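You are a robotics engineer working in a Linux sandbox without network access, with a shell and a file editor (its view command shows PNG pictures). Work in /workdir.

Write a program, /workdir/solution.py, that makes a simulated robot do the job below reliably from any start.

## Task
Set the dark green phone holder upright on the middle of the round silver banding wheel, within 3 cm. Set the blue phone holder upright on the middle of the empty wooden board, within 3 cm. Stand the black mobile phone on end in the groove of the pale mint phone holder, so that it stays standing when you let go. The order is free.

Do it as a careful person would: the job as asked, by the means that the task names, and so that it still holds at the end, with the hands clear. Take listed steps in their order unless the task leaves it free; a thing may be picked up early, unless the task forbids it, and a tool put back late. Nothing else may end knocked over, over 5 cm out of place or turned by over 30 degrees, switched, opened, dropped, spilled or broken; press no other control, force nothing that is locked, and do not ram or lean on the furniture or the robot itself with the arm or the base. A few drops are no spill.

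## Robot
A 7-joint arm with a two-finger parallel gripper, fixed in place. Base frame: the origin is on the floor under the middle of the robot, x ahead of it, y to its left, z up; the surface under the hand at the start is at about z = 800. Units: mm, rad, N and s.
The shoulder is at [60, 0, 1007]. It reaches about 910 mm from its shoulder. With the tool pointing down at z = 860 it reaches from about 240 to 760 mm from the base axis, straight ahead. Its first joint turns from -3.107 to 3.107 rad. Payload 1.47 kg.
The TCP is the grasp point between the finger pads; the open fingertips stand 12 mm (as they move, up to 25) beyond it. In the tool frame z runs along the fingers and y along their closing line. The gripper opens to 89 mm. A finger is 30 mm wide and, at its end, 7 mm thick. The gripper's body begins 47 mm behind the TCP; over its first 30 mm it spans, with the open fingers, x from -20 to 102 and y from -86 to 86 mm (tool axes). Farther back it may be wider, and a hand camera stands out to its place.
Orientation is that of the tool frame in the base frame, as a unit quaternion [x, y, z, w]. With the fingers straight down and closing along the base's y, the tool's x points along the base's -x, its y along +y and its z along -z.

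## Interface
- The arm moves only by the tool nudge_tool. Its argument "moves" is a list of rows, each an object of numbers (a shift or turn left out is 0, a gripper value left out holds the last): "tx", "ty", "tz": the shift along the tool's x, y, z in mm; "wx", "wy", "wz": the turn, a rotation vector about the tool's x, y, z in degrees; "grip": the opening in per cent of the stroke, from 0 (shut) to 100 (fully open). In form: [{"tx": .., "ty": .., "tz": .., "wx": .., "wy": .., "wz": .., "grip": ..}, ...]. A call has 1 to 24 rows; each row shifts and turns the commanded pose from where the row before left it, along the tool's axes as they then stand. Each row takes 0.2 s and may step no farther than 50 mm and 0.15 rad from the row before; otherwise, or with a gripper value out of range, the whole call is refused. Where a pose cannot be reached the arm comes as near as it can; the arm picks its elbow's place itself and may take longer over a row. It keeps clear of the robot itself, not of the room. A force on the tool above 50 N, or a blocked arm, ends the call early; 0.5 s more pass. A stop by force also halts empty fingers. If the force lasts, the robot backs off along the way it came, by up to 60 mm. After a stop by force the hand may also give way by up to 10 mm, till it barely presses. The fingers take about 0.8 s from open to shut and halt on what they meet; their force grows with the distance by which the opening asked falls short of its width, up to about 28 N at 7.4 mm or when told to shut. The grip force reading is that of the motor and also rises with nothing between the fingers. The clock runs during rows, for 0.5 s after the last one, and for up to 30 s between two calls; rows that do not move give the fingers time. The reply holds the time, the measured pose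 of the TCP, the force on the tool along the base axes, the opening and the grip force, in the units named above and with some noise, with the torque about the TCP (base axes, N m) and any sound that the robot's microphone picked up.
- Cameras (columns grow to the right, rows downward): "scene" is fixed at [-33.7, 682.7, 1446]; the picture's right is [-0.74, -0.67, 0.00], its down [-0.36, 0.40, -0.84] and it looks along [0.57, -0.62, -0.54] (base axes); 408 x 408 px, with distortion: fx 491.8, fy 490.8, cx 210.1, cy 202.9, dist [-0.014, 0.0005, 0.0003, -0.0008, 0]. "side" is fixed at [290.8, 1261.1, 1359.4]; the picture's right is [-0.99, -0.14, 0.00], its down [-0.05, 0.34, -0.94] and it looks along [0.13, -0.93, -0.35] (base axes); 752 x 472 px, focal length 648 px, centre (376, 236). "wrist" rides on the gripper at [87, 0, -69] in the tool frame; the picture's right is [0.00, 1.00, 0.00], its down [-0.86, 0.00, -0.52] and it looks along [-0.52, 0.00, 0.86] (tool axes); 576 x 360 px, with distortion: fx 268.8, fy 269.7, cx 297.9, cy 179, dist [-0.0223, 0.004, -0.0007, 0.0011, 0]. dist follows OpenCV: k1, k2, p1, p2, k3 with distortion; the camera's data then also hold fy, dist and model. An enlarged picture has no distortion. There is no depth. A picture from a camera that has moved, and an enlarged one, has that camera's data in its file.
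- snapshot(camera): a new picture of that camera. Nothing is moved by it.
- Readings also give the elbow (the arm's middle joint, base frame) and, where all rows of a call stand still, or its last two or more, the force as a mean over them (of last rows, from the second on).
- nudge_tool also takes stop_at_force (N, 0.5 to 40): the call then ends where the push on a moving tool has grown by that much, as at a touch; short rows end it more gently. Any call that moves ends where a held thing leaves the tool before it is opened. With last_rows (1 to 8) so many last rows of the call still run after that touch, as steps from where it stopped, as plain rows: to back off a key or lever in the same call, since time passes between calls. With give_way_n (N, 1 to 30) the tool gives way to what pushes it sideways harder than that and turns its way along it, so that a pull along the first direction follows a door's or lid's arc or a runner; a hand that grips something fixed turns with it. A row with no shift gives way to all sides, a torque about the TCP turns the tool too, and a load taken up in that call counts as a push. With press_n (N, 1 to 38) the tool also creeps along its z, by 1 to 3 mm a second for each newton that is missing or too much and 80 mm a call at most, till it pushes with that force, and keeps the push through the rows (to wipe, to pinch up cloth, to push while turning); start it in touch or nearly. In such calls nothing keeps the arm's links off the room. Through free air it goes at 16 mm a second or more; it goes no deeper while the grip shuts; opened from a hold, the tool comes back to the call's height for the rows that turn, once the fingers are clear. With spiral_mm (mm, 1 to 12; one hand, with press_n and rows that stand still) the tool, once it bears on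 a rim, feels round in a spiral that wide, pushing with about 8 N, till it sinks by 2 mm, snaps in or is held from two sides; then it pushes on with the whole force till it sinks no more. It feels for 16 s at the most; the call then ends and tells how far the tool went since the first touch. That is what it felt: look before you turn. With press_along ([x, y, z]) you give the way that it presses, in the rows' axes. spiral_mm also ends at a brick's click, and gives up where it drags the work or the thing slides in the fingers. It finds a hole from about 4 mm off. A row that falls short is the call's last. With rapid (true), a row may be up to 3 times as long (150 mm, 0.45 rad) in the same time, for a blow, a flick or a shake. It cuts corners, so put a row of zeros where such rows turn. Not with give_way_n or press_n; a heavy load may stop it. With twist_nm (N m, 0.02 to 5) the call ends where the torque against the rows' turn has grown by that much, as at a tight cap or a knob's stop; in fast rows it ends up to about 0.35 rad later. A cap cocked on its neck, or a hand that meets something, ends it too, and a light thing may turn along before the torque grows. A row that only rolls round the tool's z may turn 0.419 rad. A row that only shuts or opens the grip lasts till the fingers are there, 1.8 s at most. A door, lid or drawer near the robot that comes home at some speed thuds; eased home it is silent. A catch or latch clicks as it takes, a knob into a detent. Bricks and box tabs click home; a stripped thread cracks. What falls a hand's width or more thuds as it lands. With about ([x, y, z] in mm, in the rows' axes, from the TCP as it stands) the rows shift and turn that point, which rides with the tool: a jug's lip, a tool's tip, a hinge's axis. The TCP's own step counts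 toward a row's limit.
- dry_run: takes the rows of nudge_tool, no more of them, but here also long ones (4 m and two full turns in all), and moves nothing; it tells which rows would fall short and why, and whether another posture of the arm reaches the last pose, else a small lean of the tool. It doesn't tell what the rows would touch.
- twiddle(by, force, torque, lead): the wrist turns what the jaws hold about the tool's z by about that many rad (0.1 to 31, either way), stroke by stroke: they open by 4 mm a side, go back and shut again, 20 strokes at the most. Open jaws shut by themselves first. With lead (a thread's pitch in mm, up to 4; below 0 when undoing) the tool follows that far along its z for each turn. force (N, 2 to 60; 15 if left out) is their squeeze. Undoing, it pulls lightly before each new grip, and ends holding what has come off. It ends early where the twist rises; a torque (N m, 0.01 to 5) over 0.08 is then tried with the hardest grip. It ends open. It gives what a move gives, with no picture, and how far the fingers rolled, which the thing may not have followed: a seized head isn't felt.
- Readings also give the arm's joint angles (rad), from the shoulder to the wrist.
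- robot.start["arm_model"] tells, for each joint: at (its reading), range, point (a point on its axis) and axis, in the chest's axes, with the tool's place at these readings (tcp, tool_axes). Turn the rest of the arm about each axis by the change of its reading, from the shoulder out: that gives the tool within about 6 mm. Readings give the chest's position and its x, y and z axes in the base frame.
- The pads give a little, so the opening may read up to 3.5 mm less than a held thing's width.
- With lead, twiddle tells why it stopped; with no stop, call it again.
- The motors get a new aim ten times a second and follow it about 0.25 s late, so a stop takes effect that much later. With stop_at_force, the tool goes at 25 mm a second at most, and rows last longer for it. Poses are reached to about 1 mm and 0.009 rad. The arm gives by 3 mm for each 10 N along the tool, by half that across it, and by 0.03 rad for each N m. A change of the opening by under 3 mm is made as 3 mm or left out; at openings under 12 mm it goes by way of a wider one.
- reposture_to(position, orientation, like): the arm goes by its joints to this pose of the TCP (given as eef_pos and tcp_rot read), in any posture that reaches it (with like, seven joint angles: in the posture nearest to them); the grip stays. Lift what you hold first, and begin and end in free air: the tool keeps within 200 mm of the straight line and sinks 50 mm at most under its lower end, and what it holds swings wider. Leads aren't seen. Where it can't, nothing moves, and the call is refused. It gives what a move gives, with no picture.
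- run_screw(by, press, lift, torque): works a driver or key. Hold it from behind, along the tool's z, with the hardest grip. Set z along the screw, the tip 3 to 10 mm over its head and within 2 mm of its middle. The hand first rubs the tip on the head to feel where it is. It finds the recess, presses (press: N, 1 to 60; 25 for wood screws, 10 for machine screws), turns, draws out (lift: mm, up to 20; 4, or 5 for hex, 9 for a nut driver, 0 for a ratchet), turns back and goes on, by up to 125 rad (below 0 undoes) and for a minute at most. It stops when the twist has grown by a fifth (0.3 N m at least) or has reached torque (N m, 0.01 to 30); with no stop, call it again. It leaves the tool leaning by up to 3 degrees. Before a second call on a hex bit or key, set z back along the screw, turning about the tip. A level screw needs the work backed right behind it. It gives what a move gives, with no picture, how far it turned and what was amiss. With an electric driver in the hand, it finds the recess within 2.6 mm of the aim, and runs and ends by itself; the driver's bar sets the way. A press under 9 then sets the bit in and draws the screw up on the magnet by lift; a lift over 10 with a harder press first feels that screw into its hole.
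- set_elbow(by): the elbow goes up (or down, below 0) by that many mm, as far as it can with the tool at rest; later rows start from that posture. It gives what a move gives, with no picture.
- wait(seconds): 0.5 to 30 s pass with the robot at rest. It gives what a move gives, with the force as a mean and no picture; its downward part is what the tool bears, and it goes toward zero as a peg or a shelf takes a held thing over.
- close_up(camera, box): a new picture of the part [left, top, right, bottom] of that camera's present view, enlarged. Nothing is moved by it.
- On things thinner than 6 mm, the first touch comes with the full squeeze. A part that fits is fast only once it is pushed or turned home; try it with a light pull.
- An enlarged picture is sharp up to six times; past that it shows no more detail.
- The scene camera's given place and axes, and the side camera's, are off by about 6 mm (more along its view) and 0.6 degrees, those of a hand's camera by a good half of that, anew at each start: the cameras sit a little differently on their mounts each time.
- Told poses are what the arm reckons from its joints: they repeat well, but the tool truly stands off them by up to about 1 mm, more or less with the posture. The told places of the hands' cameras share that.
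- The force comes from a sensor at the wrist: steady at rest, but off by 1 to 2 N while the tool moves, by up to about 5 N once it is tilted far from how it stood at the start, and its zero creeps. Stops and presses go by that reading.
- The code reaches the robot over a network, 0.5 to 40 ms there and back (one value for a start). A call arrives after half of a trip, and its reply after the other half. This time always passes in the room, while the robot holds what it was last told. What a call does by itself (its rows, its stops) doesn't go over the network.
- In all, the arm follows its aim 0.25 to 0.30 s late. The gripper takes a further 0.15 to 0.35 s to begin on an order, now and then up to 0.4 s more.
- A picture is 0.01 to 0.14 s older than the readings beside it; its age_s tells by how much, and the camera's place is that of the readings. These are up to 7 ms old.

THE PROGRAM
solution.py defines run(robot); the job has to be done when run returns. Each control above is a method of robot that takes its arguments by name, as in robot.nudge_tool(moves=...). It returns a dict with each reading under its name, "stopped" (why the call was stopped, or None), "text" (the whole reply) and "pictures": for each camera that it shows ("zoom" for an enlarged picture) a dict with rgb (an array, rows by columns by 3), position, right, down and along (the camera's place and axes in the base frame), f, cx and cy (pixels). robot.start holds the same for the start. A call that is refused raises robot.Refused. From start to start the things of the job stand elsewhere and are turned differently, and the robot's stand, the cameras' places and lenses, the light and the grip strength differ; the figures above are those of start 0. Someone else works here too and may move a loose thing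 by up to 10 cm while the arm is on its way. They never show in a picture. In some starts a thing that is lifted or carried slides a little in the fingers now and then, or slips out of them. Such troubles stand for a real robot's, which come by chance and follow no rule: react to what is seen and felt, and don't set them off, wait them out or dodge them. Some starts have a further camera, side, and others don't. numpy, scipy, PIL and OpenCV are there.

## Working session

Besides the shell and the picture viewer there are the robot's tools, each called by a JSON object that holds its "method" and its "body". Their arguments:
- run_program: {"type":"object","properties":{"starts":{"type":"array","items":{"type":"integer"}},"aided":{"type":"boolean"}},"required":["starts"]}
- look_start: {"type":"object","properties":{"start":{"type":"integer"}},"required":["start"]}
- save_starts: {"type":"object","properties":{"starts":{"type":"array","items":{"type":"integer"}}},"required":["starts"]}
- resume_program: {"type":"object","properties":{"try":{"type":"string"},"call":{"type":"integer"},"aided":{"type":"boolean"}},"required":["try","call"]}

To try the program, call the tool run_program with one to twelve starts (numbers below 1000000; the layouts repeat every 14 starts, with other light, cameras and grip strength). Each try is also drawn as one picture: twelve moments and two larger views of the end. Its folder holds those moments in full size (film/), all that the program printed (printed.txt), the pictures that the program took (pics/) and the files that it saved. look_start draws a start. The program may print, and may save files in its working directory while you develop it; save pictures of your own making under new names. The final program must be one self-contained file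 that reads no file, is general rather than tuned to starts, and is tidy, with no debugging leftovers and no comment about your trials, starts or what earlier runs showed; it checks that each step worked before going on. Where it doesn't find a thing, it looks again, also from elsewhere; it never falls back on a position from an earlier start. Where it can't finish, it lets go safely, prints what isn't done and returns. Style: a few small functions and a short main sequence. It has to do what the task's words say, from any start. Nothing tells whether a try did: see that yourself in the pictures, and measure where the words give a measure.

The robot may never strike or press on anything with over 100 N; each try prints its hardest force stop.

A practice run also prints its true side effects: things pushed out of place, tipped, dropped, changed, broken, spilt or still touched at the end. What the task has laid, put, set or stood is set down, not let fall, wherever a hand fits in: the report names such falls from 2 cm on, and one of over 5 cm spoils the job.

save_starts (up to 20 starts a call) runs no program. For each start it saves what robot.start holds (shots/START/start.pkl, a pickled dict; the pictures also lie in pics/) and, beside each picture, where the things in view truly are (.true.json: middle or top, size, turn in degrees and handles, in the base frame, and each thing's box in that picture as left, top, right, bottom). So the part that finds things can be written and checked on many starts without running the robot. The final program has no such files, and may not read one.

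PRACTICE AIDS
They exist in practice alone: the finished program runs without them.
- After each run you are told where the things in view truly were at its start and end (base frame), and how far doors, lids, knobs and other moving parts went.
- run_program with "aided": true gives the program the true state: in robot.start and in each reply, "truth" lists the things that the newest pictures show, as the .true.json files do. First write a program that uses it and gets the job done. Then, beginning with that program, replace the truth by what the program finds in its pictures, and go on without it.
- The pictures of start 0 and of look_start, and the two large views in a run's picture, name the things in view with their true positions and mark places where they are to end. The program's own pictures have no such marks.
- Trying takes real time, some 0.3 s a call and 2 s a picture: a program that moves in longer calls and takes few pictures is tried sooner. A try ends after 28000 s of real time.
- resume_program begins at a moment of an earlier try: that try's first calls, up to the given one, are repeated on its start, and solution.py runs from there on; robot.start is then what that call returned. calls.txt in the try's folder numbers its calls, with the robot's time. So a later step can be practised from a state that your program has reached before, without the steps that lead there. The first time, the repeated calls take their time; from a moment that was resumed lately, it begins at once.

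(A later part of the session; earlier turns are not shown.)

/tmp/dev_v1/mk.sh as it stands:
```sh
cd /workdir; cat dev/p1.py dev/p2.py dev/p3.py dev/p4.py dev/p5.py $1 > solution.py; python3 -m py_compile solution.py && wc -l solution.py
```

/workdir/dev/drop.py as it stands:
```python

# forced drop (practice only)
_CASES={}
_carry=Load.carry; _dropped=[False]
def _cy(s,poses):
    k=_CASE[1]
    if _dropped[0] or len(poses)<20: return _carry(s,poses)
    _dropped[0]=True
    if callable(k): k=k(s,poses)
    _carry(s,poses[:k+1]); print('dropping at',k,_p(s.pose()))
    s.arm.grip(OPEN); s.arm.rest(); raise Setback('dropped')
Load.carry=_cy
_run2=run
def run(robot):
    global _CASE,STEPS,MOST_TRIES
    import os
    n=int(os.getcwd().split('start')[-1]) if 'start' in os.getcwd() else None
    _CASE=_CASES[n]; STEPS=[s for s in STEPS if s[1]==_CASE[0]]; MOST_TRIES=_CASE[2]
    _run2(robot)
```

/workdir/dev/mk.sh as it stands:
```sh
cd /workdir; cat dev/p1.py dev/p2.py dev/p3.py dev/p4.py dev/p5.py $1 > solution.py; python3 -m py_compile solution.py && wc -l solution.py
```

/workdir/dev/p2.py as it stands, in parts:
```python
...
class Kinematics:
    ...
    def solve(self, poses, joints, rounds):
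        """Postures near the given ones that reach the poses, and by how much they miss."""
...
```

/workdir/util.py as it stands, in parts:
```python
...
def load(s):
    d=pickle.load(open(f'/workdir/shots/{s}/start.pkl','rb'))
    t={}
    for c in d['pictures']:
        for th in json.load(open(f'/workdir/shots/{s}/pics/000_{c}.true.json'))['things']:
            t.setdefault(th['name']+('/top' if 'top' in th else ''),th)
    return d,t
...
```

{"method": "run_program", "body": {"starts": [4,6,18,1,9,12], "aided": true}}

```text
start 4: the program ran to its end; ended at 319 s after 224 calls; force stops 0; side effects: none; picture: runs/018_start4/film.png
truly, at the start (base frame, mm): dark green phone holder middle [803.0, 158.0, 817.0], turned -138.0 degrees; banding wheel top top [640.0, -220.0, 860.0], turned -90.0 degrees; blue phone holder middle [709.0, 37.0, 818.0], turned -118.0 degrees; ware board top [352.0, -94.0, 812.0], turned -99.0 degrees; mobile phone middle [581.0, 351.0, 805.0], turned 143.0 degrees; mint phone holder groove top [430.0, 300.0, 806.0], turned -90.0 degrees; ware board middle [352.0, -94.0, 806.0], turned -99.0 degrees; banding wheel middle [640.0, -220.0, 854.0], turned to 0.0 degrees (shut 0.0, open 360.0); bisque phone holder middle [500.0, -399.0, 818.0], turned -10.0 degrees; banding wheel base middle [640.0, -220.0, 820.0], turned -90.0 degrees; needle tool middle [561.0, -29.0, 805.0], turned -138.0 degrees; damp clay phone holder middle [639.0, -401.0, 819.0], turned 10.0 degrees
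truly, at the end (base frame, mm): dark green phone holder middle [803.0, 158.0, 817.0], turned -138.0 degrees; banding wheel top top [640.0, -220.0, 860.0], turned -90.0 degrees; blue phone holder middle [709.0, 37.0, 818.0], turned -118.0 degrees; ware board top [352.0, -94.0, 812.0], turned -99.0 degrees; mobile phone middle [428.0, 326.0, 878.0], turned 1.0 degrees; mint phone holder groove top [428.0, 299.0, 806.0], turned -89.0 degrees; phone side button middle [467.0, 335.0, 898.0], slid to -0.0 (shut 0.0, open 1.0); needle tool middle [561.0, -29.0, 805.0], turned -138.0 degrees; lime green phone holder middle [775.0, 275.0, 820.0], turned -171.0 degrees; mint phone holder middle [428.0, 307.0, 820.0], turned -89.0 degrees; lime glaze jar lid middle [965.0, 170.0, 889.0], turned -90.0 degrees; mint glaze jar lid middle [973.0, 55.0, 889.0], turned -96.0 degrees; green glaze jar lid middle [973.0, 285.0, 889.0], turned -81.0 degrees; lime glaze jar middle [965.0, 170.0, 846.0], turned -90.0 degrees
truly, parts that move: banding wheel turns from 0 (shut) to 360 (open) degrees: 0 at the start, 0 to 0 on the way, 0 at the end; kiln door latch turns from 0 (shut) to 90 (open) degrees: -0 at the start, -0 to -0 on the way, -0 at the end; phone side button slides from 0 (shut) to 1 (open) mm: -0 at the start, -0 to -0 on the way, -0 at the end; volume down button slides from 0 (shut) to 1 (open) mm: -0 at the start, -0 to -0 on the way, -0 at the end; volume up button slides from 0 (shut) to 1 (open) mm: -0 at the start, -0 to -0 on the way, -0 at the end
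dropping at 13 [475.6, 368.8, 862.5, 24.5, -0.8]
Setback: dropped
  stopped 91 stopped in row 16: the held thing left the tool; the command
Setback: a move was stopped: stopped in row 16: the held thing left the tool; the commanded pose is now the measured one
  stopped 132 stopped in row 6: the held thing left the tool; the commande
Setback: a move was stopped: stopped in row 6: the held thing left the tool; the commanded pose is now the measured one
  stopped 135 stopped in row 1: the held thing left the tool; the commande
Done: both holders are in place and the phone stands in the groove.

start 6: the program ran to its end; ended at 194 s after 140 calls; force stops 0; side effects: none; picture: runs/018_start6/film.png
truly, at the start (base frame, mm): dark green phone holder middle [704.0, 264.0, 817.0], turned -92.0 degrees; banding wheel top top [640.0, -120.0, 860.0], turned -90.0 degrees; blue phone holder middle [807.0, 194.0, 818.0], turned 81.0 degrees; ware board top [304.0, 114.0, 812.0], turned -106.0 degrees; mobile phone middle [551.0, 263.0, 805.0], turned -32.0 degrees; mint phone holder groove top [430.0, 400.0, 806.0], turned -90.0 degrees; banding wheel middle [640.0, -120.0, 854.0], turned to 0.0 degrees (shut 0.0, open 360.0); banding wheel base middle [640.0, -120.0, 820.0], turned -90.0 degrees; bisque phone holder middle [500.0, -299.0, 818.0], turned -10.0 degrees; needle tool middle [561.0, 71.0, 805.0], turned -138.0 degrees; ware board middle [304.0, 114.0, 806.0], turned -106.0 degrees; damp clay phone holder middle [639.0, -301.0, 819.0], turned 10.0 degrees; black glaze brush middle [814.0, -25.0, 806.0], turned -87.0 degrees; bisque test tile middle [780.0, -270.0, 803.0], turned -86.0 degrees
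truly, at the end (base frame, mm): dark green phone holder middle [704.0, 264.0, 817.0], turned -92.0 degrees; banding wheel top top [640.0, -120.0, 860.0], turned -90.0 degrees; blue phone holder middle [807.0, 194.0, 818.0], turned 81.0 degrees; ware board top [304.0, 114.0, 812.0], turned -106.0 degrees; mobile phone middle [431.0, 427.0, 878.0], turned 179.0 degrees; needle tool middle [561.0, 71.0, 805.0], turned -138.0 degrees; banding wheel middle [640.0, -120.0, 854.0], turned to 0.0 degrees (shut 0.0, open 360.0); lime green phone holder middle [775.0, 375.0, 820.0], turned -171.0 degrees; black glaze brush middle [814.0, -25.0, 806.0], turned -87.0 degrees; banding wheel base middle [640.0, -120.0, 820.0], turned -90.0 degrees; mint glaze jar lid middle [973.0, 155.0, 889.0], turned -96.0 degrees; lime glaze jar lid middle [965.0, 270.0, 889.0], turned -90.0 degrees; red glaze brush middle [859.0, -20.0, 806.0], turned -82.0 degrees; mint phone holder middle [430.0, 408.0, 820.0], turned -91.0 degrees; ware board middle [304.0, 114.0, 806.0], turned -106.0 degrees
truly, parts that move: banding wheel turns from 0 (shut) to 360 (open) degrees: 0 at the start, 0 to 0 on the way, 0 at the end; kiln door latch turns from 0 (shut) to 90 (open) degrees: -0 at the start, -0 to -0 on the way, -0 at the end; kiln power switch turns from -12 (shut) to 12 (open) degrees: -12 at the start, -12 to -12 on the way, -12 at the end; phone side button slides from 0 (shut) to 1 (open) mm: -0 at the start, -0 to -0 on the way, -0 at the end; volume down button slides from 0 (shut) to 1 (open) mm: -0 at the start, -0 to -0 on the way, -0 at the end; volume up button slides from 0 (shut) to 1 (open) mm: -0 at the start, -0 to -0 on the way, -0 at the end
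dropping at 15 [454.5, 435.7, 861.2, 83.8, 0.1]
Setback: dropped
Done: both holders are in place and the phone stands in the groove.

start 18: the program ran to its end; ended at 283 s after 200 calls; force stops 0; side effects: none; picture: runs/018_start18/film.png
truly, at the start (base frame, mm): dark green phone holder middle [803.0, 158.0, 817.0], turned -138.0 degrees; banding wheel top top [640.0, -220.0, 860.0], turned -90.0 degrees; blue phone holder middle [709.0, 37.0, 818.0], turned -118.0 degrees; ware board top [352.0, -94.0, 812.0], turned -99.0 degrees; mobile phone middle [581.0, 351.0, 805.0], turned 143.0 degrees; mint phone holder groove top [430.0, 300.0, 806.0], turned -90.0 degrees; mint phone holder middle [430.0, 308.0, 820.0], turned -90.0 degrees; phone side button middle [537.0, 357.0, 806.0], slid to -0.0 (shut 0.0, open 1.0); clay slab middle [520.0, 630.0, 815.0]; slab board middle [565.0, 630.0, 806.0], turned -90.0 degrees; slab guide stick middle [630.0, 622.0, 815.0], turned -90.0 degrees; slab guide stick middle [658.0, 630.0, 815.0], turned -91.0 degrees
truly, at the end (base frame, mm): dark green phone holder middle [803.0, 158.0, 817.0], turned -138.0 degrees; banding wheel top top [640.0, -220.0, 860.0], turned -90.0 degrees; blue phone holder middle [709.0, 37.0, 818.0], turned -118.0 degrees; ware board top [352.0, -94.0, 812.0], turned -99.0 degrees; mobile phone middle [429.0, 324.0, 878.0], turned -1.0 degrees; mint phone holder groove top [429.0, 297.0, 806.0], turned -91.0 degrees; phone side button middle [467.0, 332.0, 898.0], slid to -0.0 (shut 0.0, open 1.0); needle tool middle [561.0, -29.0, 805.0], turned -138.0 degrees; lime green phone holder middle [775.0, 275.0, 820.0], turned -171.0 degrees; mint phone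 holder middle [429.0, 305.0, 820.0], turned -91.0 degrees; lime glaze jar lid middle [965.0, 170.0, 889.0], turned -90.0 degrees; mint glaze jar lid middle [973.0, 55.0, 889.0], turned -96.0 degrees; green glaze jar lid middle [973.0, 285.0, 889.0], turned -81.0 degrees; lime glaze jar middle [965.0, 170.0, 846.0], turned -90.0 degrees
truly, parts that move: phone side button slides from 0 (shut) to 1 (open) mm: -0 at the start, -0 to -0 on the way, -0 at the end; banding wheel turns from 0 (shut) to 360 (open) degrees: 0 at the start, 0 to 0 on the way, 0 at the end; kiln door latch turns from 0 (shut) to 90 (open) degrees: -0 at the start, -0 to -0 on the way, -0 at the end; kiln power switch turns from -12 (shut) to 12 (open) degrees: -12 at the start, -12 to -12 on the way, -12 at the end; volume down button slides from 0 (shut) to 1 (open) mm: -0 at the start, -0 to -0 on the way, -0 at the end; volume up button slides from 0 (shut) to 1 (open) mm: -0 at the start, -0 to -0 on the way, -0 at the end
dropping at 12 [481.2, 369.7, 862.3, 14.2, -0.4]
Setback: dropped
Setback: there is no room or reach to grip the phone
Done: both holders are in place and the phone stands in the groove.

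start 1: the program ran to its end; ended at 182 s after 133 calls; force stops 0; side effects: none; picture: runs/018_start1/film.png
truly, at the start (base frame, mm): dark green phone holder middle [705.0, 256.0, 817.0], turned 82.0 degrees; banding wheel top top [690.0, -170.0, 860.0], turned -90.0 degrees; blue phone holder middle [753.0, 76.0, 818.0], turned 134.0 degrees; ware board top [368.0, -89.0, 812.0], turned -85.0 degrees; mobile phone middle [565.0, 178.0, 805.0], turned -35.0 degrees; mint phone holder groove top [480.0, 350.0, 806.0], turned -90.0 degrees; ware board middle [368.0, -89.0, 806.0], turned -85.0 degrees; needle tool middle [611.0, 21.0, 805.0], turned -138.0 degrees; banding wheel middle [690.0, -170.0, 854.0], turned to 0.0 degrees (shut 0.0, open 360.0); banding wheel base middle [690.0, -170.0, 820.0], turned -90.0 degrees
truly, at the end (base frame, mm): dark green phone holder middle [705.0, 256.0, 817.0], turned 82.0 degrees; banding wheel top top [690.0, -170.0, 860.0], turned -90.0 degrees; blue phone holder middle [753.0, 76.0, 818.0], turned 134.0 degrees; ware board top [368.0, -89.0, 812.0], turned -85.0 degrees; mobile phone middle [479.0, 376.0, 878.0], turned 0.0 degrees; mint phone holder groove top [480.0, 349.0, 806.0], turned -90.0 degrees; needle tool middle [611.0, 21.0, 805.0], turned -138.0 degrees; mint phone holder middle [480.0, 357.0, 820.0], turned -90.0 degrees; lime green phone holder middle [825.0, 325.0, 820.0], turned -171.0 degrees; banding wheel middle [690.0, -170.0, 854.0], turned to 0.0 degrees (shut 0.0, open 360.0)
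truly, parts that move: banding wheel turns from 0 (shut) to 360 (open) degrees: 0 at the start, 0 to 0 on the way, 0 at the end; kiln door latch turns from 0 (shut) to 90 (open) degrees: -0 at the start, -0 to -0 on the way, -0 at the end; volume down button slides from 0 (shut) to 1 (open) mm: -0 at the start, -0 to -0 on the way, -0 at the end; phone side button slides from 0 (shut) to 1 (open) mm: -0 at the start, -0 to -0 on the way, -0 at the end; volume up button slides from 0 (shut) to 1 (open) mm: -0 at the start, -0 to -0 on the way, -0 at the end
dropping at 14 [500.5, 365.4, 862.2, 80.9, 0.8]
Setback: dropped
Done: both holders are in place and the phone stands in the groove.

start 9: the program ran to its end; ended at 278 s after 195 calls; force stops 0; side effects: none; picture: runs/018_start9/film.png
truly, at the start (base frame, mm): dark green phone holder middle [730.0, 88.0, 817.0], turned -83.0 degrees; banding wheel top top [640.0, -170.0, 860.0], turned -90.0 degrees; blue phone holder middle [854.0, 153.0, 818.0], turned -62.0 degrees; ware board top [352.0, 71.0, 812.0], turned 95.0 degrees; mobile phone middle [552.0, 350.0, 805.0], turned -161.0 degrees; mint phone holder groove top [430.0, 350.0, 806.0], turned -90.0 degrees; ware board middle [352.0, 71.0, 806.0], turned 95.0 degrees; needle tool middle [561.0, 21.0, 805.0], turned -138.0 degrees; banding wheel middle [640.0, -170.0, 854.0], turned to 0.0 degrees (shut 0.0, open 360.0); banding wheel base middle [640.0, -170.0, 820.0], turned -90.0 degrees; phone side button middle [523.0, 317.0, 806.0], slid to -0.0 (shut 0.0, open 1.0); mint phone holder middle [430.0, 358.0, 820.0], turned -90.0 degrees
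truly, at the end (base frame, mm): dark green phone holder middle [730.0, 88.0, 817.0], turned -83.0 degrees; banding wheel top top [640.0, -170.0, 860.0], turned -90.0 degrees; blue phone holder middle [854.0, 153.0, 818.0], turned -62.0 degrees; ware board top [352.0, 71.0, 812.0], turned 95.0 degrees; mobile phone middle [430.0, 377.0, 878.0], turned 0.0 degrees; mint phone holder groove top [430.0, 349.0, 806.0], turned -90.0 degrees; needle tool middle [561.0, 21.0, 805.0], turned -138.0 degrees; lime green phone holder middle [775.0, 325.0, 820.0], turned -171.0 degrees; mint phone holder middle [430.0, 358.0, 820.0], turned -90.0 degrees; banding wheel middle [640.0, -170.0, 854.0], turned to 0.0 degrees (shut 0.0, open 360.0); lime glaze jar lid middle [965.0, 220.0, 889.0], turned -90.0 degrees; ware board middle [352.0, 71.0, 806.0], turned 95.0 degrees; mint glaze jar lid middle [973.0, 105.0, 889.0], turned -96.0 degrees; black glaze brush middle [814.0, -75.0, 806.0], turned -87.0 degrees; banding wheel base middle [640.0, -170.0, 820.0], turned -90.0 degrees
truly, parts that move: banding wheel turns from 0 (shut) to 360 (open) degrees: 0 at the start, 0 to 0 on the way, 0 at the end; phone side button slides from 0 (shut) to 1 (open) mm: -0 at the start, -0 to -0 on the way, -0 at the end; kiln power switch turns from -12 (shut) to 12 (open) degrees: -12 at the start, -12 to -12 on the way, -12 at the end; volume down button slides from 0 (shut) to 1 (open) mm: -0 at the start, -0 to -0 on the way, -0 at the end; volume up button slides from 0 (shut) to 1 (open) mm: -0 at the start, -0 to -0 on the way, -0 at the end
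dropping at 12 [472.8, 399.4, 861.2, 33.9, -0.2]
Setback: dropped
Setback: there is no room or reach to grip the phone
Done: both holders are in place and the phone stands in the groove.

start 12: the program ran to its end; ended at 241 s after 168 calls; force stops 0; side effects: needle tool was pushed out of place; picture: runs/018_start12/film.png
truly, at the start (base frame, mm): dark green phone holder middle [693.0, 175.0, 817.0], turned -3.0 degrees; banding wheel top top [640.0, -170.0, 860.0], turned -90.0 degrees; blue phone holder middle [697.0, 67.0, 818.0], turned 0.0 degrees; ware board top [344.0, 126.0, 812.0], turned 92.0 degrees; mobile phone middle [553.0, 296.0, 805.0], turned -4.0 degrees; mint phone holder groove top [430.0, 350.0, 806.0], turned -90.0 degrees; banding wheel middle [640.0, -170.0, 854.0], turned to 0.0 degrees (shut 0.0, open 360.0); bisque phone holder middle [500.0, -349.0, 818.0], turned -10.0 degrees; banding wheel base middle [640.0, -170.0, 820.0], turned -90.0 degrees; damp clay phone holder middle [639.0, -351.0, 819.0], turned 10.0 degrees; needle tool middle [561.0, 21.0, 805.0], turned -138.0 degrees
truly, at the end (base frame, mm): dark green phone holder middle [644.0, 49.0, 834.0], turned 2.0 degrees; banding wheel top top [640.0, -170.0, 860.0], turned -90.0 degrees; blue phone holder middle [701.0, 67.0, 818.0], turned 2.0 degrees; ware board top [344.0, 126.0, 812.0], turned 92.0 degrees; mobile phone middle [553.0, 296.0, 805.0], turned -4.0 degrees; mint phone holder groove top [430.0, 350.0, 806.0], turned -90.0 degrees; needle tool middle [498.0, 28.0, 805.0], turned -112.0 degrees; lime green phone holder middle [775.0, 325.0, 820.0], turned -171.0 degrees; mint phone holder middle [430.0, 358.0, 820.0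], turned -90.0 degrees; banding wheel middle [640.0, -170.0, 854.0], turned to 0.0 degrees (shut 0.0, open 360.0); ware board middle [344.0, 126.0, 806.0], turned 92.0 degrees; lime glaze jar lid middle [965.0, 220.0, 889.0], turned -90.0 degrees; mint glaze jar lid middle [973.0, 105.0, 889.0], turned -96.0 degrees; black glaze brush middle [814.0, -75.0, 806.0], turned -87.0 degrees; banding wheel base middle [640.0, -170.0, 820.0], turned -90.0 degrees
truly, parts that move: banding wheel turns from 0 (shut) to 360 (open) degrees: 0 at the start, 0 to 0 on the way, 0 at the end; kiln door latch turns from 0 (shut) to 90 (open) degrees: -0 at the start, -0 to -0 on the way, -0 at the end; kiln power switch turns from -12 (shut) to 12 (open) degrees: -12 at the start, -12 to -12 on the way, -12 at the end; phone side button slides from 0 (shut) to 1 (open) mm: -0 at the start, -0 to -0 on the way, -0 at the end
dropping at 7 [672.0, 37.4, 876.3, -3.0, 0.6]
Setback: dropped
Setback: a finger has met something beside the dark green holder
Setback: the dark green holder has not come to rest where it should
Not done: the dark green holder is not on the banding wheel.
```

```bash
cd /workdir; for s in 4 18 9; do echo == $s; grep -E "phone|SETB" runs/018_start$s/events.txt | cut -c1-125 | awk '$1>46' | head -17; done; echo == 12;  grep -E "green|SETB" runs/018_start12/events.txt | cut -c1-125 | awk '$1>40'
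```

```text
== 4
47 70.0 SETBACK dropped
75 102.2 locate phone 8 [464.4, 390.3, 800.0, -0.7, 0.0] standing False 0.84 0.57 0.44
75 102.2 SETBACK there is no room or reach to grip the phone
75 102.2 plan phone at [65.0, 0.0, 18.0] head 0 tilt 0 turn 0 lift 66 cpu 1.1
79 122.2 locate phone 1 [463.2, 391.3, 800.0, -0.5, 0.0] 0.83
83 125.6 locate phone 1 [463.2, 391.3, 800.0, -0.9, 0.0] 0.83
90 133.8 check phone [465.1, 391.7, 864.9, -0.6, 4.6] slide [0.1, -3.9] 4.7 0.83 76.9 27.7 Fz -3.1
91 137.8 SETBACK a move was stopped: stopped in row 16: the held thing left the tool; the commanded pose is now the measured 
119 170.7 locate phone 8 [532.8, 305.1, 820.0, 7.7, -10.8] standing False 0.86 -0.08 0.53
119 170.7 plan phone at [-12.0, 0.0, 16.0] head 0 tilt -15 turn 82 lift 48 cpu 1.2
123 186.5 locate phone 1 [531.7, 306.1, 820.0, 7.6, -10.8] 0.78
127 189.9 locate phone 1 [530.9, 305.5, 820.0, 7.7, -10.8] 0.81
132 197.1 SETBACK a move was stopped: stopped in row 6: the held thing left the tool; the commanded pose is now the measured 
161 229.8 locate phone 8 [525.0, 311.7, 820.9, 11.9, -13.0] standing False 0.84 -0.03 0.22
161 229.8 plan phone at [-12.0, 0.0, 16.0] head 0 tilt -15 turn 78 lift 48 cpu 1.2
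165 246.0 locate phone 1 [523.3, 312.5, 820.9, 11.7, -13.0] 0.77
169 249.6 locate phone 1 [522.4, 311.7, 820.9, 11.9, -13.0] 0.81
== 18
48 69.3 check phone [481.2, 369.7, 862.3, 14.2, -0.4] slide [-0.9, 1.8] 0.2 0.85 76.8 23.8 Fz -2.3
50 71.8 SETBACK dropped
78 104.5 locate phone 8 [473.4, 388.3, 800.0, -1.0, 0.0] standing False 0.81 0.5 0.81
78 104.5 SETBACK there is no room or reach to grip the phone
78 104.5 plan phone at [65.0, 0.0, 18.0] head 0 tilt 0 turn 0 lift 66 cpu 1.2
82 123.2 locate phone 1 [474.7, 385.7, 800.0, -1.3, 0.0] 0.86
86 126.7 locate phone 1 [473.9, 385.6, 800.0, -1.3, 0.0] 0.78
94 135.9 check phone [474.9, 385.6, 864.1, -1.1, 0.2] slide [0.2, 0.9] 0.1 0.79 77.2 23.5 Fz -2.0
97 141.8 check phone [587.8, 275.0, 865.6, -1.7, 0.7] slide [0.6, -0.2] 1.0 0.75 77.2 23.6 Fz -2.1
100 144.2 check phone [593.5, 268.0, 866.3, -1.1, 0.6] slide [0.9, -1.0] 1.6 0.77 77.2 23.9 Fz -2.2
106 154.2 check phone [594.5, 268.1, 802.0, -0.7, -2.2] slide [2.7, 0.8] 0.7 0.78 77.2 24.0 Fz -2.3
135 188.3 locate phone 8 [592.0, 270.0, 800.0, -0.9, 0.0] standing False 0.8 -0.0 -0.0
135 188.3 plan phone at [-12.0, 0.0, 22.0] head 0 tilt -15 turn 89 lift 66 cpu 1.9
139 205.3 locate phone 1 [592.7, 267.2, 800.0, -0.8, 0.0] 0.82
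143 208.8 locate phone 1 [591.9, 267.5, 800.0, -1.1, 0.0] 0.86
149 217.4 check phone [591.7, 268.0, 864.4, -0.9, -0.2] slide [-0.3, 0.5] 0.1 0.82 76.8 23.6 Fz -2.1
152 221.3 check phone [519.4, 316.7, 863.3, 38.7, -0.6] slide [-0.5, 0.4] 0.3 0.81 76.8 24.0 Fz -2.3
== 9
74 99.9 locate phone 8 [453.4, 443.9, 800.0, 4.1, 0.0] standing False 0.81 0.36 0.48
74 99.9 SETBACK there is no room or reach to grip the phone
74 99.9 plan phone at [65.0, 0.0, 18.0] head 0 tilt 0 turn 0 lift 90 cpu 1.3
78 118.7 locate phone 1 [452.3, 444.2, 800.0, 4.3, 0.0] 0.84
82 122.9 locate phone 1 [452.1, 444.5, 800.0, 4.2, 0.0] 0.76
87 130.2 check phone [450.3, 444.5, 888.1, 4.4, -0.5] slide [-1.2, 1.4] 0.5 0.82 76.9 27.8 Fz -2.1
90 135.3 check phone [571.1, 331.4, 891.4, 4.4, 4.0] slide [3.3, -4.0] 3.5 0.81 76.9 27.8 Fz -2.3
93 138.4 check phone [598.9, 293.2, 889.0, 4.1, -3.8] slide [-0.1, 0.9] 0.6 0.79 76.9 27.8 Fz -2.4
100 151.5 check phone [607.2, 293.9, 801.9, 3.7, -0.3] slide [2.8, -0.7] 0.8 0.78 76.9 27.9 Fz -0.6
129 186.0 locate phone 8 [605.2, 293.7, 800.0, 3.6, 0.0] standing False 0.83 0.0 -0.0
129 186.0 plan phone at [-12.0, 0.0, 22.0] head 0 tilt -15 turn 86 lift 66 cpu 1.4
133 202.4 locate phone 1 [604.9, 294.0, 800.0, 3.8, 0.0] 0.84
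137 206.0 locate phone 1 [604.6, 294.1, 800.0, 3.8, 0.0] 0.78
144 214.2 check phone [604.2, 294.3, 866.1, 3.6, 0.1] slide [-0.9, 0.1] 0.3 0.85 77.1 28.0 Fz -2.5
147 218.3 check phone [527.0, 354.0, 863.7, 42.6, -0.4] slide [-0.3, -0.4] 0.0 0.81 77.1 27.5 Fz -2.5
150 221.9 check phone [457.2, 406.0, 861.6, 77.0, 0.2] slide [-0.5, -0.3] 0.0 0.78 77.1 28.0 Fz -2.2
153 227.8 check phone [430.8, 396.6, 925.9, 89.9, 57.3] slide [-0.6, 0.6] 0.0 0.81 77.1 27.9 Fz -2.7
== 12
42 63.1 check green [673.1, 53.8, 875.4, -3.0, -1.8] slide [-2.3, 5.8] 7.0 0.86 73.2 27.8 Fz -1.0
45 65.3 check green [672.0, 37.4, 876.3, -3.0, 0.6] slide [-1.9, 5.7] 7.5 0.86 73.2 27.8 Fz -1.2
47 67.8 SETBACK dropped
75 98.1 locate green 8 [646.8, 49.2, 800.0, -3.2, 0.0] 0.76
75 98.1 plan green at [-16.0, 0.0, 21.0] head 0 tilt 0 turn 0 lift 90 cpu 2.9
79 118.5 locate green 1 [632.4, 52.0, 800.0, -90.1, 0.0] 0.71
79 118.5 plan green at [-26.0, 0.0, 33.0] head 90 tilt 0 turn 0 lift 90 cpu 2.6
84 126.6 locate green 1 [633.8, 47.5, 800.0, -90.5, 0.0] 0.74
88 130.5 locate green 1 [627.4, 48.9, 800.0, -91.2, 0.0] 0.66
90 133.3 SETBACK a finger has met something beside the dark green holder
117 163.9 locate green 8 [645.2, 49.7, 800.0, 179.5, 0.0] 0.78
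117 163.9 plan green at [29.0, -0.0, 37.0] head 180 tilt 60 turn -30 lift 90 cpu 1.5
121 180.7 locate green 1 [648.8, 52.5, 800.0, -178.6, 0.0] 0.87
125 184.1 locate green 1 [648.0, 51.3, 800.0, -179.0, 0.0] 0.72
132 193.9 check green [649.2, 51.7, 907.1, -179.1, -21.0] slide [-0.6, -10.9] 21.2 0.8 73.6 27.9 Fz -0.7
132 193.9 SETBACK the dark green holder has slid in the fingers
139 207.1 check green [648.8, 48.8, 830.3, -179.1, -6.8] slide [-4.5, -10.4] 27.5 0.93 73.6 27.6 Fz -1.2
139 207.1 SETBACK the dark green holder has not come to rest where it should
168 241.3 locate green 8 [646.5, 47.7, 800.0, -0.5, 0.0] 0.81
```

```bash
cd /workdir; cat > /tmp/cases.py <<'E'
def _edge(s,poses):
    b=s.world.poses['board']; q=np.linalg.solve(b,poses[:20,:,3].T).T
    d=np.maximum(np.abs(q[:,0])-150,np.abs(q[:,1])-110)
    return int(np.argmin(np.abs(d-8)))
def _over(x,y):
    return lambda s,poses: int(np.argmin(np.hypot(poses[:20,0,3]-x,poses[:20,1,3]-y)))
_CASES={1:("blue",_edge,3),5:("blue",_edge,3),6:("blue",_edge,3),7:("blue",_over(561,21),3),9:("blue",_over(575,40),3),8:("blue",_over(560,260),3)}
E
sh dev/mk.sh "dev/harness.py dev/drop.py /tmp/cases.py"
```

```text
1106 solution.py
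```

{"method": "run_program", "body": {"starts": [1,5,6,7,9,8], "aided": true}}

```text
start 1: the program ran to its end; ended at 185 s after 124 calls; force stops 0; side effects: none; picture: runs/019_start1/film.png
truly, at the start (base frame, mm): dark green phone holder middle [705.0, 256.0, 817.0], turned 82.0 degrees; banding wheel top top [690.0, -170.0, 860.0], turned -90.0 degrees; blue phone holder middle [753.0, 76.0, 818.0], turned 134.0 degrees; ware board top [368.0, -89.0, 812.0], turned -85.0 degrees; mobile phone middle [565.0, 178.0, 805.0], turned -35.0 degrees; mint phone holder groove top [480.0, 350.0, 806.0], turned -90.0 degrees; ware board middle [368.0, -89.0, 806.0], turned -85.0 degrees; needle tool middle [611.0, 21.0, 805.0], turned -138.0 degrees; banding wheel middle [690.0, -170.0, 854.0], turned to 0.0 degrees (shut 0.0, open 360.0); banding wheel base middle [690.0, -170.0, 820.0], turned -90.0 degrees
truly, at the end (base frame, mm): dark green phone holder middle [705.0, 256.0, 817.0], turned 82.0 degrees; banding wheel top top [690.0, -170.0, 860.0], turned -90.0 degrees; blue phone holder middle [367.0, -93.0, 830.0], turned 142.0 degrees; ware board top [368.0, -89.0, 812.0], turned -85.0 degrees; mobile phone middle [565.0, 178.0, 805.0], turned -35.0 degrees; mint phone holder groove top [480.0, 350.0, 806.0], turned -90.0 degrees; needle tool middle [609.0, 23.0, 805.0], turned -130.0 degrees; mint phone holder middle [480.0, 358.0, 820.0], turned -90.0 degrees; lime green phone holder middle [825.0, 325.0, 820.0], turned -171.0 degrees; banding wheel middle [690.0, -170.0, 854.0], turned to 0.0 degrees (shut 0.0, open 360.0)
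truly, parts that move: banding wheel turns from 0 (shut) to 360 (open) degrees: 0 at the start, 0 to 0 on the way, 0 at the end; kiln door latch turns from 0 (shut) to 90 (open) degrees: -0 at the start, -0 to -0 on the way, -0 at the end; phone side button slides from 0 (shut) to 1 (open) mm: -0 at the start, -0 to -0 on the way, -0 at the end
  stopped 39 stopped in row 7: the held thing left the tool; the commande
Setback: a move was stopped: stopped in row 7: the held thing left the tool; the commanded pose is now the measured one
Done: both holders are in place and the phone stands in the groove.

start 5: the program ran to its end; ended at 187 s after 130 calls; force stops 0; side effects: none; picture: runs/019_start5/film.png
truly, at the start (base frame, mm): dark green phone holder middle [693.0, -21.0, 817.0], turned 113.0 degrees; banding wheel top top [640.0, -220.0, 860.0], turned -90.0 degrees; blue phone holder middle [600.0, 184.0, 818.0], turned 40.0 degrees; ware board top [322.0, -73.0, 812.0], turned -93.0 degrees; mobile phone middle [620.0, 327.0, 805.0], turned -125.0 degrees; mint phone holder groove top [430.0, 300.0, 806.0], turned -90.0 degrees; mint phone holder middle [430.0, 308.0, 820.0], turned -90.0 degrees; ware board middle [322.0, -73.0, 806.0], turned -93.0 degrees; needle tool middle [561.0, -29.0, 805.0], turned -138.0 degrees
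truly, at the end (base frame, mm): dark green phone holder middle [693.0, -21.0, 817.0], turned 113.0 degrees; banding wheel top top [640.0, -220.0, 860.0], turned -90.0 degrees; blue phone holder middle [320.0, -73.0, 830.0], turned 121.0 degrees; ware board top [322.0, -73.0, 812.0], turned -93.0 degrees; mobile phone middle [620.0, 327.0, 805.0], turned -125.0 degrees; mint phone holder groove top [430.0, 300.0, 806.0], turned -90.0 degrees; needle tool middle [561.0, -29.0, 805.0], turned -138.0 degrees; lime green phone holder middle [775.0, 275.0, 820.0], turned -171.0 degrees; mint phone holder middle [430.0, 308.0, 820.0], turned -90.0 degrees; lime glaze jar lid middle [965.0, 170.0, 889.0], turned -90.0 degrees; mint glaze jar lid middle [973.0, 55.0, 889.0], turned -96.0 degrees; green glaze jar lid middle [973.0, 285.0, 889.0], turned -81.0 degrees; lime glaze jar middle [965.0, 170.0, 846.0], turned -90.0 degrees
truly, parts that move: banding wheel turns from 0 (shut) to 360 (open) degrees: 0 at the start, 0 to 0 on the way, 0 at the end; phone side button slides from 0 (shut) to 1 (open) mm: -0 at the start, -0 to -0 on the way, -0 at the end
dropping at 10 [445.4, 42.7, 839.9, 89.9, 0.2]
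Setback: dropped
Done: both holders are in place and the phone stands in the groove.

start 6: the program ran to its end; ended at 201 s after 140 calls; force stops 0; side effects: none; picture: runs/019_start6/film.png
truly, at the start (base frame, mm): dark green phone holder middle [704.0, 264.0, 817.0], turned -92.0 degrees; banding wheel top top [640.0, -120.0, 860.0], turned -90.0 degrees; blue phone holder middle [807.0, 194.0, 818.0], turned 81.0 degrees; ware board top [304.0, 114.0, 812.0], turned -106.0 degrees; mobile phone middle [551.0, 263.0, 805.0], turned -32.0 degrees; mint phone holder groove top [430.0, 400.0, 806.0], turned -90.0 degrees; banding wheel middle [640.0, -120.0, 854.0], turned to 0.0 degrees (shut 0.0, open 360.0); banding wheel base middle [640.0, -120.0, 820.0], turned -90.0 degrees; bisque phone holder middle [500.0, -299.0, 818.0], turned -10.0 degrees; needle tool middle [561.0, 71.0, 805.0], turned -138.0 degrees; ware board middle [304.0, 114.0, 806.0], turned -106.0 degrees; damp clay phone holder middle [639.0, -301.0, 819.0], turned 10.0 degrees; black glaze brush middle [814.0, -25.0, 806.0], turned -87.0 degrees; bisque test tile middle [780.0, -270.0, 803.0], turned -86.0 degrees
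truly, at the end (base frame, mm): dark green phone holder middle [704.0, 264.0, 817.0], turned -92.0 degrees; banding wheel top top [640.0, -120.0, 860.0], turned -90.0 degrees; blue phone holder middle [303.0, 115.0, 830.0], turned 58.0 degrees; ware board top [304.0, 114.0, 812.0], turned -106.0 degrees; mobile phone middle [551.0, 263.0, 805.0], turned -32.0 degrees; mint phone holder groove top [430.0, 400.0, 806.0], turned -90.0 degrees; needle tool middle [561.0, 71.0, 805.0], turned -138.0 degrees; banding wheel middle [640.0, -120.0, 854.0], turned to 0.0 degrees (shut 0.0, open 360.0); lime green phone holder middle [775.0, 375.0, 820.0], turned -171.0 degrees; black glaze brush middle [814.0, -25.0, 806.0], turned -87.0 degrees; banding wheel base middle [640.0, -120.0, 820.0], turned -90.0 degrees; mint glaze jar lid middle [973.0, 155.0, 889.0], turned -96.0 degrees; lime glaze jar lid middle [965.0, 270.0, 889.0], turned -90.0 degrees; red glaze brush middle [859.0, -20.0, 806.0], turned -82.0 degrees; mint phone holder middle [430.0, 408.0, 820.0], turned -90.0 degrees; ware board middle [304.0, 114.0, 806.0], turned -106.0 degrees
truly, parts that move: banding wheel turns from 0 (shut) to 360 (open) degrees: 0 at the start, 0 to 0 on the way, 0 at the end; kiln door latch turns from 0 (shut) to 90 (open) degrees: -0 at the start, -0 to -0 on the way, -0 at the end; kiln power switch turns from -12 (shut) to 12 (open) degrees: -12 at the start, -12 to -12 on the way, -12 at the end; phone side button slides from 0 (shut) to 1 (open) mm: -0 at the start, -0 to -0 on the way, -0 at the end; volume down button slides from 0 (shut) to 1 (open) mm: -0 at the start, -0 to -0 on the way, -0 at the end
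dropping at 14 [429.3, 134.6, 866.7, 14.6, -0.0]
Setback: dropped
Done: both holders are in place and the phone stands in the groove.

start 7: the program ran to its end; ended at 193 s after 133 calls; force stops 0; side effects: none; picture: runs/019_start7/film.png
truly, at the start (base frame, mm): dark green phone holder middle [700.0, 42.0, 817.0], turned -25.0 degrees; banding wheel top top [640.0, -170.0, 860.0], turned -90.0 degrees; blue phone holder middle [818.0, 213.0, 818.0], turned 163.0 degrees; ware board top [327.0, -93.0, 812.0], turned -115.0 degrees; mobile phone middle [591.0, 294.0, 805.0], turned 46.0 degrees; mint phone holder groove top [430.0, 350.0, 806.0], turned -90.0 degrees; ware board middle [327.0, -93.0, 806.0], turned -115.0 degrees; banding wheel middle [640.0, -170.0, 854.0], turned to 0.0 degrees (shut 0.0, open 360.0); needle tool middle [561.0, 21.0, 805.0], turned -138.0 degrees; bisque phone holder middle [500.0, -349.0, 818.0], turned -10.0 degrees; banding wheel base middle [640.0, -170.0, 820.0], turned -90.0 degrees; damp clay phone holder middle [640.0, -351.0, 819.0], turned 10.0 degrees
truly, at the end (base frame, mm): dark green phone holder middle [700.0, 42.0, 817.0], turned -25.0 degrees; banding wheel top top [640.0, -170.0, 860.0], turned -90.0 degrees; blue phone holder middle [327.0, -93.0, 830.0], turned -142.0 degrees; ware board top [327.0, -93.0, 812.0], turned -115.0 degrees; mobile phone middle [591.0, 294.0, 805.0], turned 46.0 degrees; mint phone holder groove top [430.0, 350.0, 806.0], turned -90.0 degrees; needle tool middle [568.0, 13.0, 805.0], turned -138.0 degrees; lime green phone holder middle [775.0, 325.0, 820.0], turned -171.0 degrees; mint phone holder middle [430.0, 358.0, 820.0], turned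 -90.0 degrees; banding wheel middle [640.0, -170.0, 854.0], turned to 0.0 degrees (shut 0.0, open 360.0); lime glaze jar lid middle [965.0, 220.0, 889.0], turned -90.0 degrees; mint glaze jar lid middle [973.0, 105.0, 889.0], turned -96.0 degrees; black glaze brush middle [814.0, -75.0, 806.0], turned -87.0 degrees; banding wheel base middle [640.0, -170.0, 820.0], turned -90.0 degrees
truly, parts that move: banding wheel turns from 0 (shut) to 360 (open) degrees: 0 at the start, 0 to 0 on the way, 0 at the end; kiln door latch turns from 0 (shut) to 90 (open) degrees: -0 at the start, -0 to -0 on the way, -0 at the end; kiln power switch turns from -12 (shut) to 12 (open) degrees: -12 at the start, -12 to -12 on the way, -12 at the end; volume down button slides from 0 (shut) to 1 (open) mm: -0 at the start, -0 to -0 on the way, -0 at the end; volume up button slides from 0 (shut) to 1 (open) mm: -0 at the start, -0 to -0 on the way, -0 at the end
dropping at 10 [545.8, 43.3, 865.0, -130.4, 2.5]
Setback: dropped
Done: both holders are in place and the phone stands in the groove.

start 9: the program ran to its end; ended at 190 s after 134 calls; force stops 0; side effects: none; picture: runs/019_start9/film.png
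truly, at the start (base frame, mm): dark green phone holder middle [730.0, 88.0, 817.0], turned -83.0 degrees; banding wheel top top [640.0, -170.0, 860.0], turned -90.0 degrees; blue phone holder middle [854.0, 153.0, 818.0], turned -62.0 degrees; ware board top [352.0, 71.0, 812.0], turned 95.0 degrees; mobile phone middle [552.0, 350.0, 805.0], turned -161.0 degrees; mint phone holder groove top [430.0, 350.0, 806.0], turned -90.0 degrees; ware board middle [352.0, 71.0, 806.0], turned 95.0 degrees; needle tool middle [561.0, 21.0, 805.0], turned -138.0 degrees; banding wheel middle [640.0, -170.0, 854.0], turned to 0.0 degrees (shut 0.0, open 360.0); banding wheel base middle [640.0, -170.0, 820.0], turned -90.0 degrees; phone side button middle [523.0, 317.0, 806.0], slid to -0.0 (shut 0.0, open 1.0); mint phone holder middle [430.0, 358.0, 820.0], turned -90.0 degrees
truly, at the end (base frame, mm): dark green phone holder middle [730.0, 88.0, 817.0], turned -83.0 degrees; banding wheel top top [640.0, -170.0, 860.0], turned -90.0 degrees; blue phone holder middle [353.0, 69.0, 830.0], turned -121.0 degrees; ware board top [352.0, 71.0, 812.0], turned 95.0 degrees; mobile phone middle [552.0, 350.0, 805.0], turned -161.0 degrees; mint phone holder groove top [430.0, 350.0, 806.0], turned -90.0 degrees; needle tool middle [561.0, 21.0, 805.0], turned -138.0 degrees; lime green phone holder middle [775.0, 325.0, 820.0], turned -171.0 degrees; mint phone holder middle [430.0, 358.0, 820.0], turned -90.0 degrees; banding wheel middle [640.0, -170.0, 854.0], turned to 0.0 degrees (shut 0.0, open 360.0); lime glaze jar lid middle [965.0, 220.0, 889.0], turned -90.0 degrees; ware board middle [352.0, 71.0, 806.0], turned 95.0 degrees; mint glaze jar lid middle [973.0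, 105.0, 889.0], turned -96.0 degrees; black glaze brush middle [814.0, -75.0, 806.0], turned -87.0 degrees; banding wheel base middle [640.0, -170.0, 820.0], turned -90.0 degrees
truly, parts that move: banding wheel turns from 0 (shut) to 360 (open) degrees: 0 at the start, 0 to 0 on the way, 0 at the end; phone side button slides from 0 (shut) to 1 (open) mm: -0 at the start, -0 to -0 on the way, -0 at the end; kiln power switch turns from -12 (shut) to 12 (open) degrees: -12 at the start, -12 to -12 on the way, -12 at the end; volume up button slides from 0 (shut) to 1 (open) mm: -0 at the start, -0 to -0 on the way, -0 at the end; volume down button slides from 0 (shut) to 1 (open) mm: -0 at the start, -0 to -0 on the way, -0 at the end
dropping at 11 [551.5, 102.5, 867.5, -8.2, -0.2]
Setback: dropped
Done: both holders are in place and the phone stands in the groove.

start 8: the program ran to its end; ended at 260 s after 173 calls; force stops 0; side effects: none; picture: runs/019_start8/film.png
truly, at the start (base frame, mm): dark green phone holder middle [679.0, 60.0, 817.0], turned -175.0 degrees; banding wheel top top [640.0, -170.0, 860.0], turned -90.0 degrees; blue phone holder middle [622.0, 381.0, 818.0], turned -56.0 degrees; ware board top [360.0, 107.0, 812.0], turned 96.0 degrees; mobile phone middle [586.0, 202.0, 805.0], turned 70.0 degrees; mint phone holder groove top [430.0, 350.0, 806.0], turned -90.0 degrees; mint phone holder middle [430.0, 358.0, 820.0], turned -90.0 degrees
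truly, at the end (base frame, mm): dark green phone holder middle [679.0, 60.0, 817.0], turned -175.0 degrees; banding wheel top top [640.0, -170.0, 860.0], turned -90.0 degrees; blue phone holder middle [360.0, 103.0, 830.0], turned -65.0 degrees; ware board top [360.0, 107.0, 812.0], turned 96.0 degrees; mobile phone middle [586.0, 202.0, 806.0], turned 70.0 degrees; mint phone holder groove top [430.0, 350.0, 806.0], turned -90.0 degrees; needle tool middle [561.0, 21.0, 805.0], turned -138.0 degrees; lime green phone holder middle [775.0, 325.0, 820.0], turned -171.0 degrees; ware board middle [360.0, 107.0, 806.0], turned 96.0 degrees; mint phone holder middle [430.0, 358.0, 820.0], turned -90.0 degrees; banding wheel middle [640.0, -170.0, 854.0], turned to 0.0 degrees (shut 0.0, open 360.0); lime glaze jar lid middle [965.0, 220.0, 889.0], turned -90.0 degrees; mint glaze jar lid middle [973.0, 105.0, 889.0], turned -96.0 degrees; black glaze brush middle [814.0, -75.0, 806.0], turned -87.0 degrees; banding wheel base middle [640.0, -170.0, 820.0], turned -90.0 degrees
truly, parts that move: banding wheel turns from 0 (shut) to 360 (open) degrees: 0 at the start, 0 to 0 on the way, 0 at the end; volume up button slides from 0 (shut) to 1 (open) mm: -0 at the start, -0 to -0 on the way, -0 at the end; volume down button slides from 0 (shut) to 1 (open) mm: -0 at the start, -0 to -0 on the way, -0 at the end; kiln door latch turns from 0 (shut) to 90 (open) degrees: -0 at the start, -0 to -0 on the way, -0 at the end; phone side button slides from 0 (shut) to 1 (open) mm: -0 at the start, -0 to -0 on the way, -0 at the end
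dropping at 6 [530.6, 284.7, 837.4, -55.2, 0.6]
Setback: dropped
Setback: the blue holder has slipped
  stopped 92 stopped in row 1: the held thing left the tool; the commande
Done: both holders are in place and the phone stands in the groove.
```

```bash
cd /workdir; grep -E "blue|SETB" runs/019_start8/events.txt | cut -c1-125 | awk '$1>40' | head -14; python3 - <<'E'
import pickle,numpy as np
for run,lo,hi in (('019_start8',82,97),('018_start4',129,140)):
  d=pickle.load(open(f'runs/{run}/log.pkl','rb')); print(run)
  for c in d['calls']:
    if lo<=c['n']<=hi and c['name']!='snapshot':
        r=c['rep']; kw=c['kw']
        print(c['n'],c['name'],len(kw.get('moves',[])),kw.get('stop_at_force',''),r.get('clock'),r.get('eef_pos'),r.get('contact_force'),r.get('grip_width'),r.get('finger_force'),(r.get('stopped') or '')[:50])
E
```

```text
42 64.7 check blue [530.6, 284.7, 837.4, -55.2, 0.6] slide [-0.8, -0.0] 0.7 0.9 74.4 27.3 Fz -0.8
44 67.0 SETBACK dropped
72 98.3 locate blue 8 [519.0, 292.4, 800.0, -51.4, 0.0] 0.84
72 98.3 plan blue at [-10.0, 0.0, 20.0] head 0 tilt 0 turn -30 lift 48 cpu 10.1
76 124.8 locate blue 1 [518.5, 291.3, 800.0, -51.0, 0.0] 0.88
80 128.0 locate blue 1 [518.3, 292.8, 800.0, -50.2, 0.0] 0.87
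86 135.9 check blue [520.7, 290.1, 852.6, -50.5, 10.1] slide [0.2, -2.4] 10.0 0.92 74.9 27.6 Fz -0.7
89 140.3 SETBACK the blue holder has slipped
89 140.3 check blue [433.0, 191.5, 853.2, -66.7, -0.3] slide [0.2, -2.4] 10.0 0.92 24.5 0.6 Fz 9.6
118 175.0 locate blue 8 [468.8, 213.3, 800.0, -65.6, 0.0] 0.76
118 175.0 plan blue at [-10.0, 0.0, 31.0] head 0 tilt 0 turn 0 lift 34 cpu 9.1
122 201.3 locate blue 1 [468.9, 215.7, 800.0, -68.0, 0.0] 0.83
126 204.4 locate blue 1 [467.9, 216.1, 800.0, -67.9, 0.0] 0.75
134 213.4 check blue [469.8, 211.4, 844.3, -68.0, 1.3] slide [4.3, -10.9] 1.3 0.79 74.4 27.4 Fz -0.7
019_start8
82 nudge_tool 9 5.0 131.3 [511.9, 300.7, 820.1] [-0.3, 0.1, 0.8] 88.8 0.1 
83 nudge_tool 1  133.2 [511.9, 300.7, 820.1] [0.1, 0.2, 0.5] 74.9 27.3 
84 nudge_tool 6  134.9 [512.1, 300.9, 868.8] [0.3, 0.6, -0.7] 74.9 27.6 
85 wait 0  135.9 [511.9, 300.7, 868.3] [0.2, 0.5, -0.7] 74.9 27.6 
87 nudge_tool 13  139.3 [427.0, 200.9, 867.0] [-0.5, 0.5, 0.8] 74.9 0.0 
88 wait 0  140.3 [428.7, 201.3, 871.1] [-0.5, -0.4, 9.6] 24.5 0.6 
90 wait 0  141.5 [428.9, 201.4, 870.7] [0.1, 0.6, 8.3] 0.0 22.6 
91 wait 0  142.5 [428.9, 201.4, 870.7] [0.4, 0.4, 8.2] 0.0 22.5 
92 nudge_tool 7  142.9 [426.8, 200.4, 871.3] [0.1, 0.2, 0.9] 0.0 22.7 stopped in row 1: the held thing left the tool; th
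93 nudge_tool 1  144.5 [426.9, 200.5, 871.4] [-0.3, 0.1, 0.8] 88.8 0.0 
94 nudge_tool 7  146.4 [426.7, 199.7, 1029.5] [-0.2, 0.2, 0.3] 88.8 0.2 
95 reposture_to 0  150.6 [429.9, 220.3, 1119.7] [0.0, 0.2, 0.5] 88.8 0.1 
96 wait 0  151.6 [429.9, 220.1, 1119.8] [-0.1, 0.1, 0.7] 88.8 0.0 
018_start4
129 nudge_tool 1  191.7 [522.3, 300.6, 855.1] [0.5, -0.3, -1.0] 88.8 0.2 
130 nudge_tool 4 5.0 193.1 [522.8, 300.6, 838.3] [0.3, -0.7, -0.8] 88.8 0.1 
131 nudge_tool 1  194.9 [523.0, 299.8, 838.3] [0.2, -0.6, -0.4] 76.9 27.7 
132 nudge_tool 6  197.1 [522.6, 300.7, 885.1] [0.3, -0.3, -1.5] 64.9 1.4 stopped in row 6: the held thing left the tool; th
133 wait 0  198.2 [522.8, 300.7, 885.2] [0.3, -0.4, -0.8] 0.0 20.9 
134 wait 0  199.2 [522.8, 300.7, 885.2] [0.4, -0.3, -1.2] 0.0 20.2 
135 nudge_tool 7  199.7 [522.1, 300.9, 891.4] [0.1, -0.7, -0.4] 0.0 20.4 stopped in row 1: the held thing left the tool; th
136 nudge_tool 1  201.4 [522.0, 300.6, 891.4] [-0.3, -0.5, -0.7] 88.8 0.0 
137 nudge_tool 7  203.4 [498.3, 290.3, 1029.2] [0.5, -1.0, -1.5] 88.8 0.1 
138 reposture_to 0  206.3 [429.5, 168.9, 1119.9] [0.5, -1.1, -1.4] 88.8 0.1 
139 wait 0  207.3 [429.6, 169.0, 1119.9] [0.3, -1.3, -1.2] 88.8 0.0 
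```

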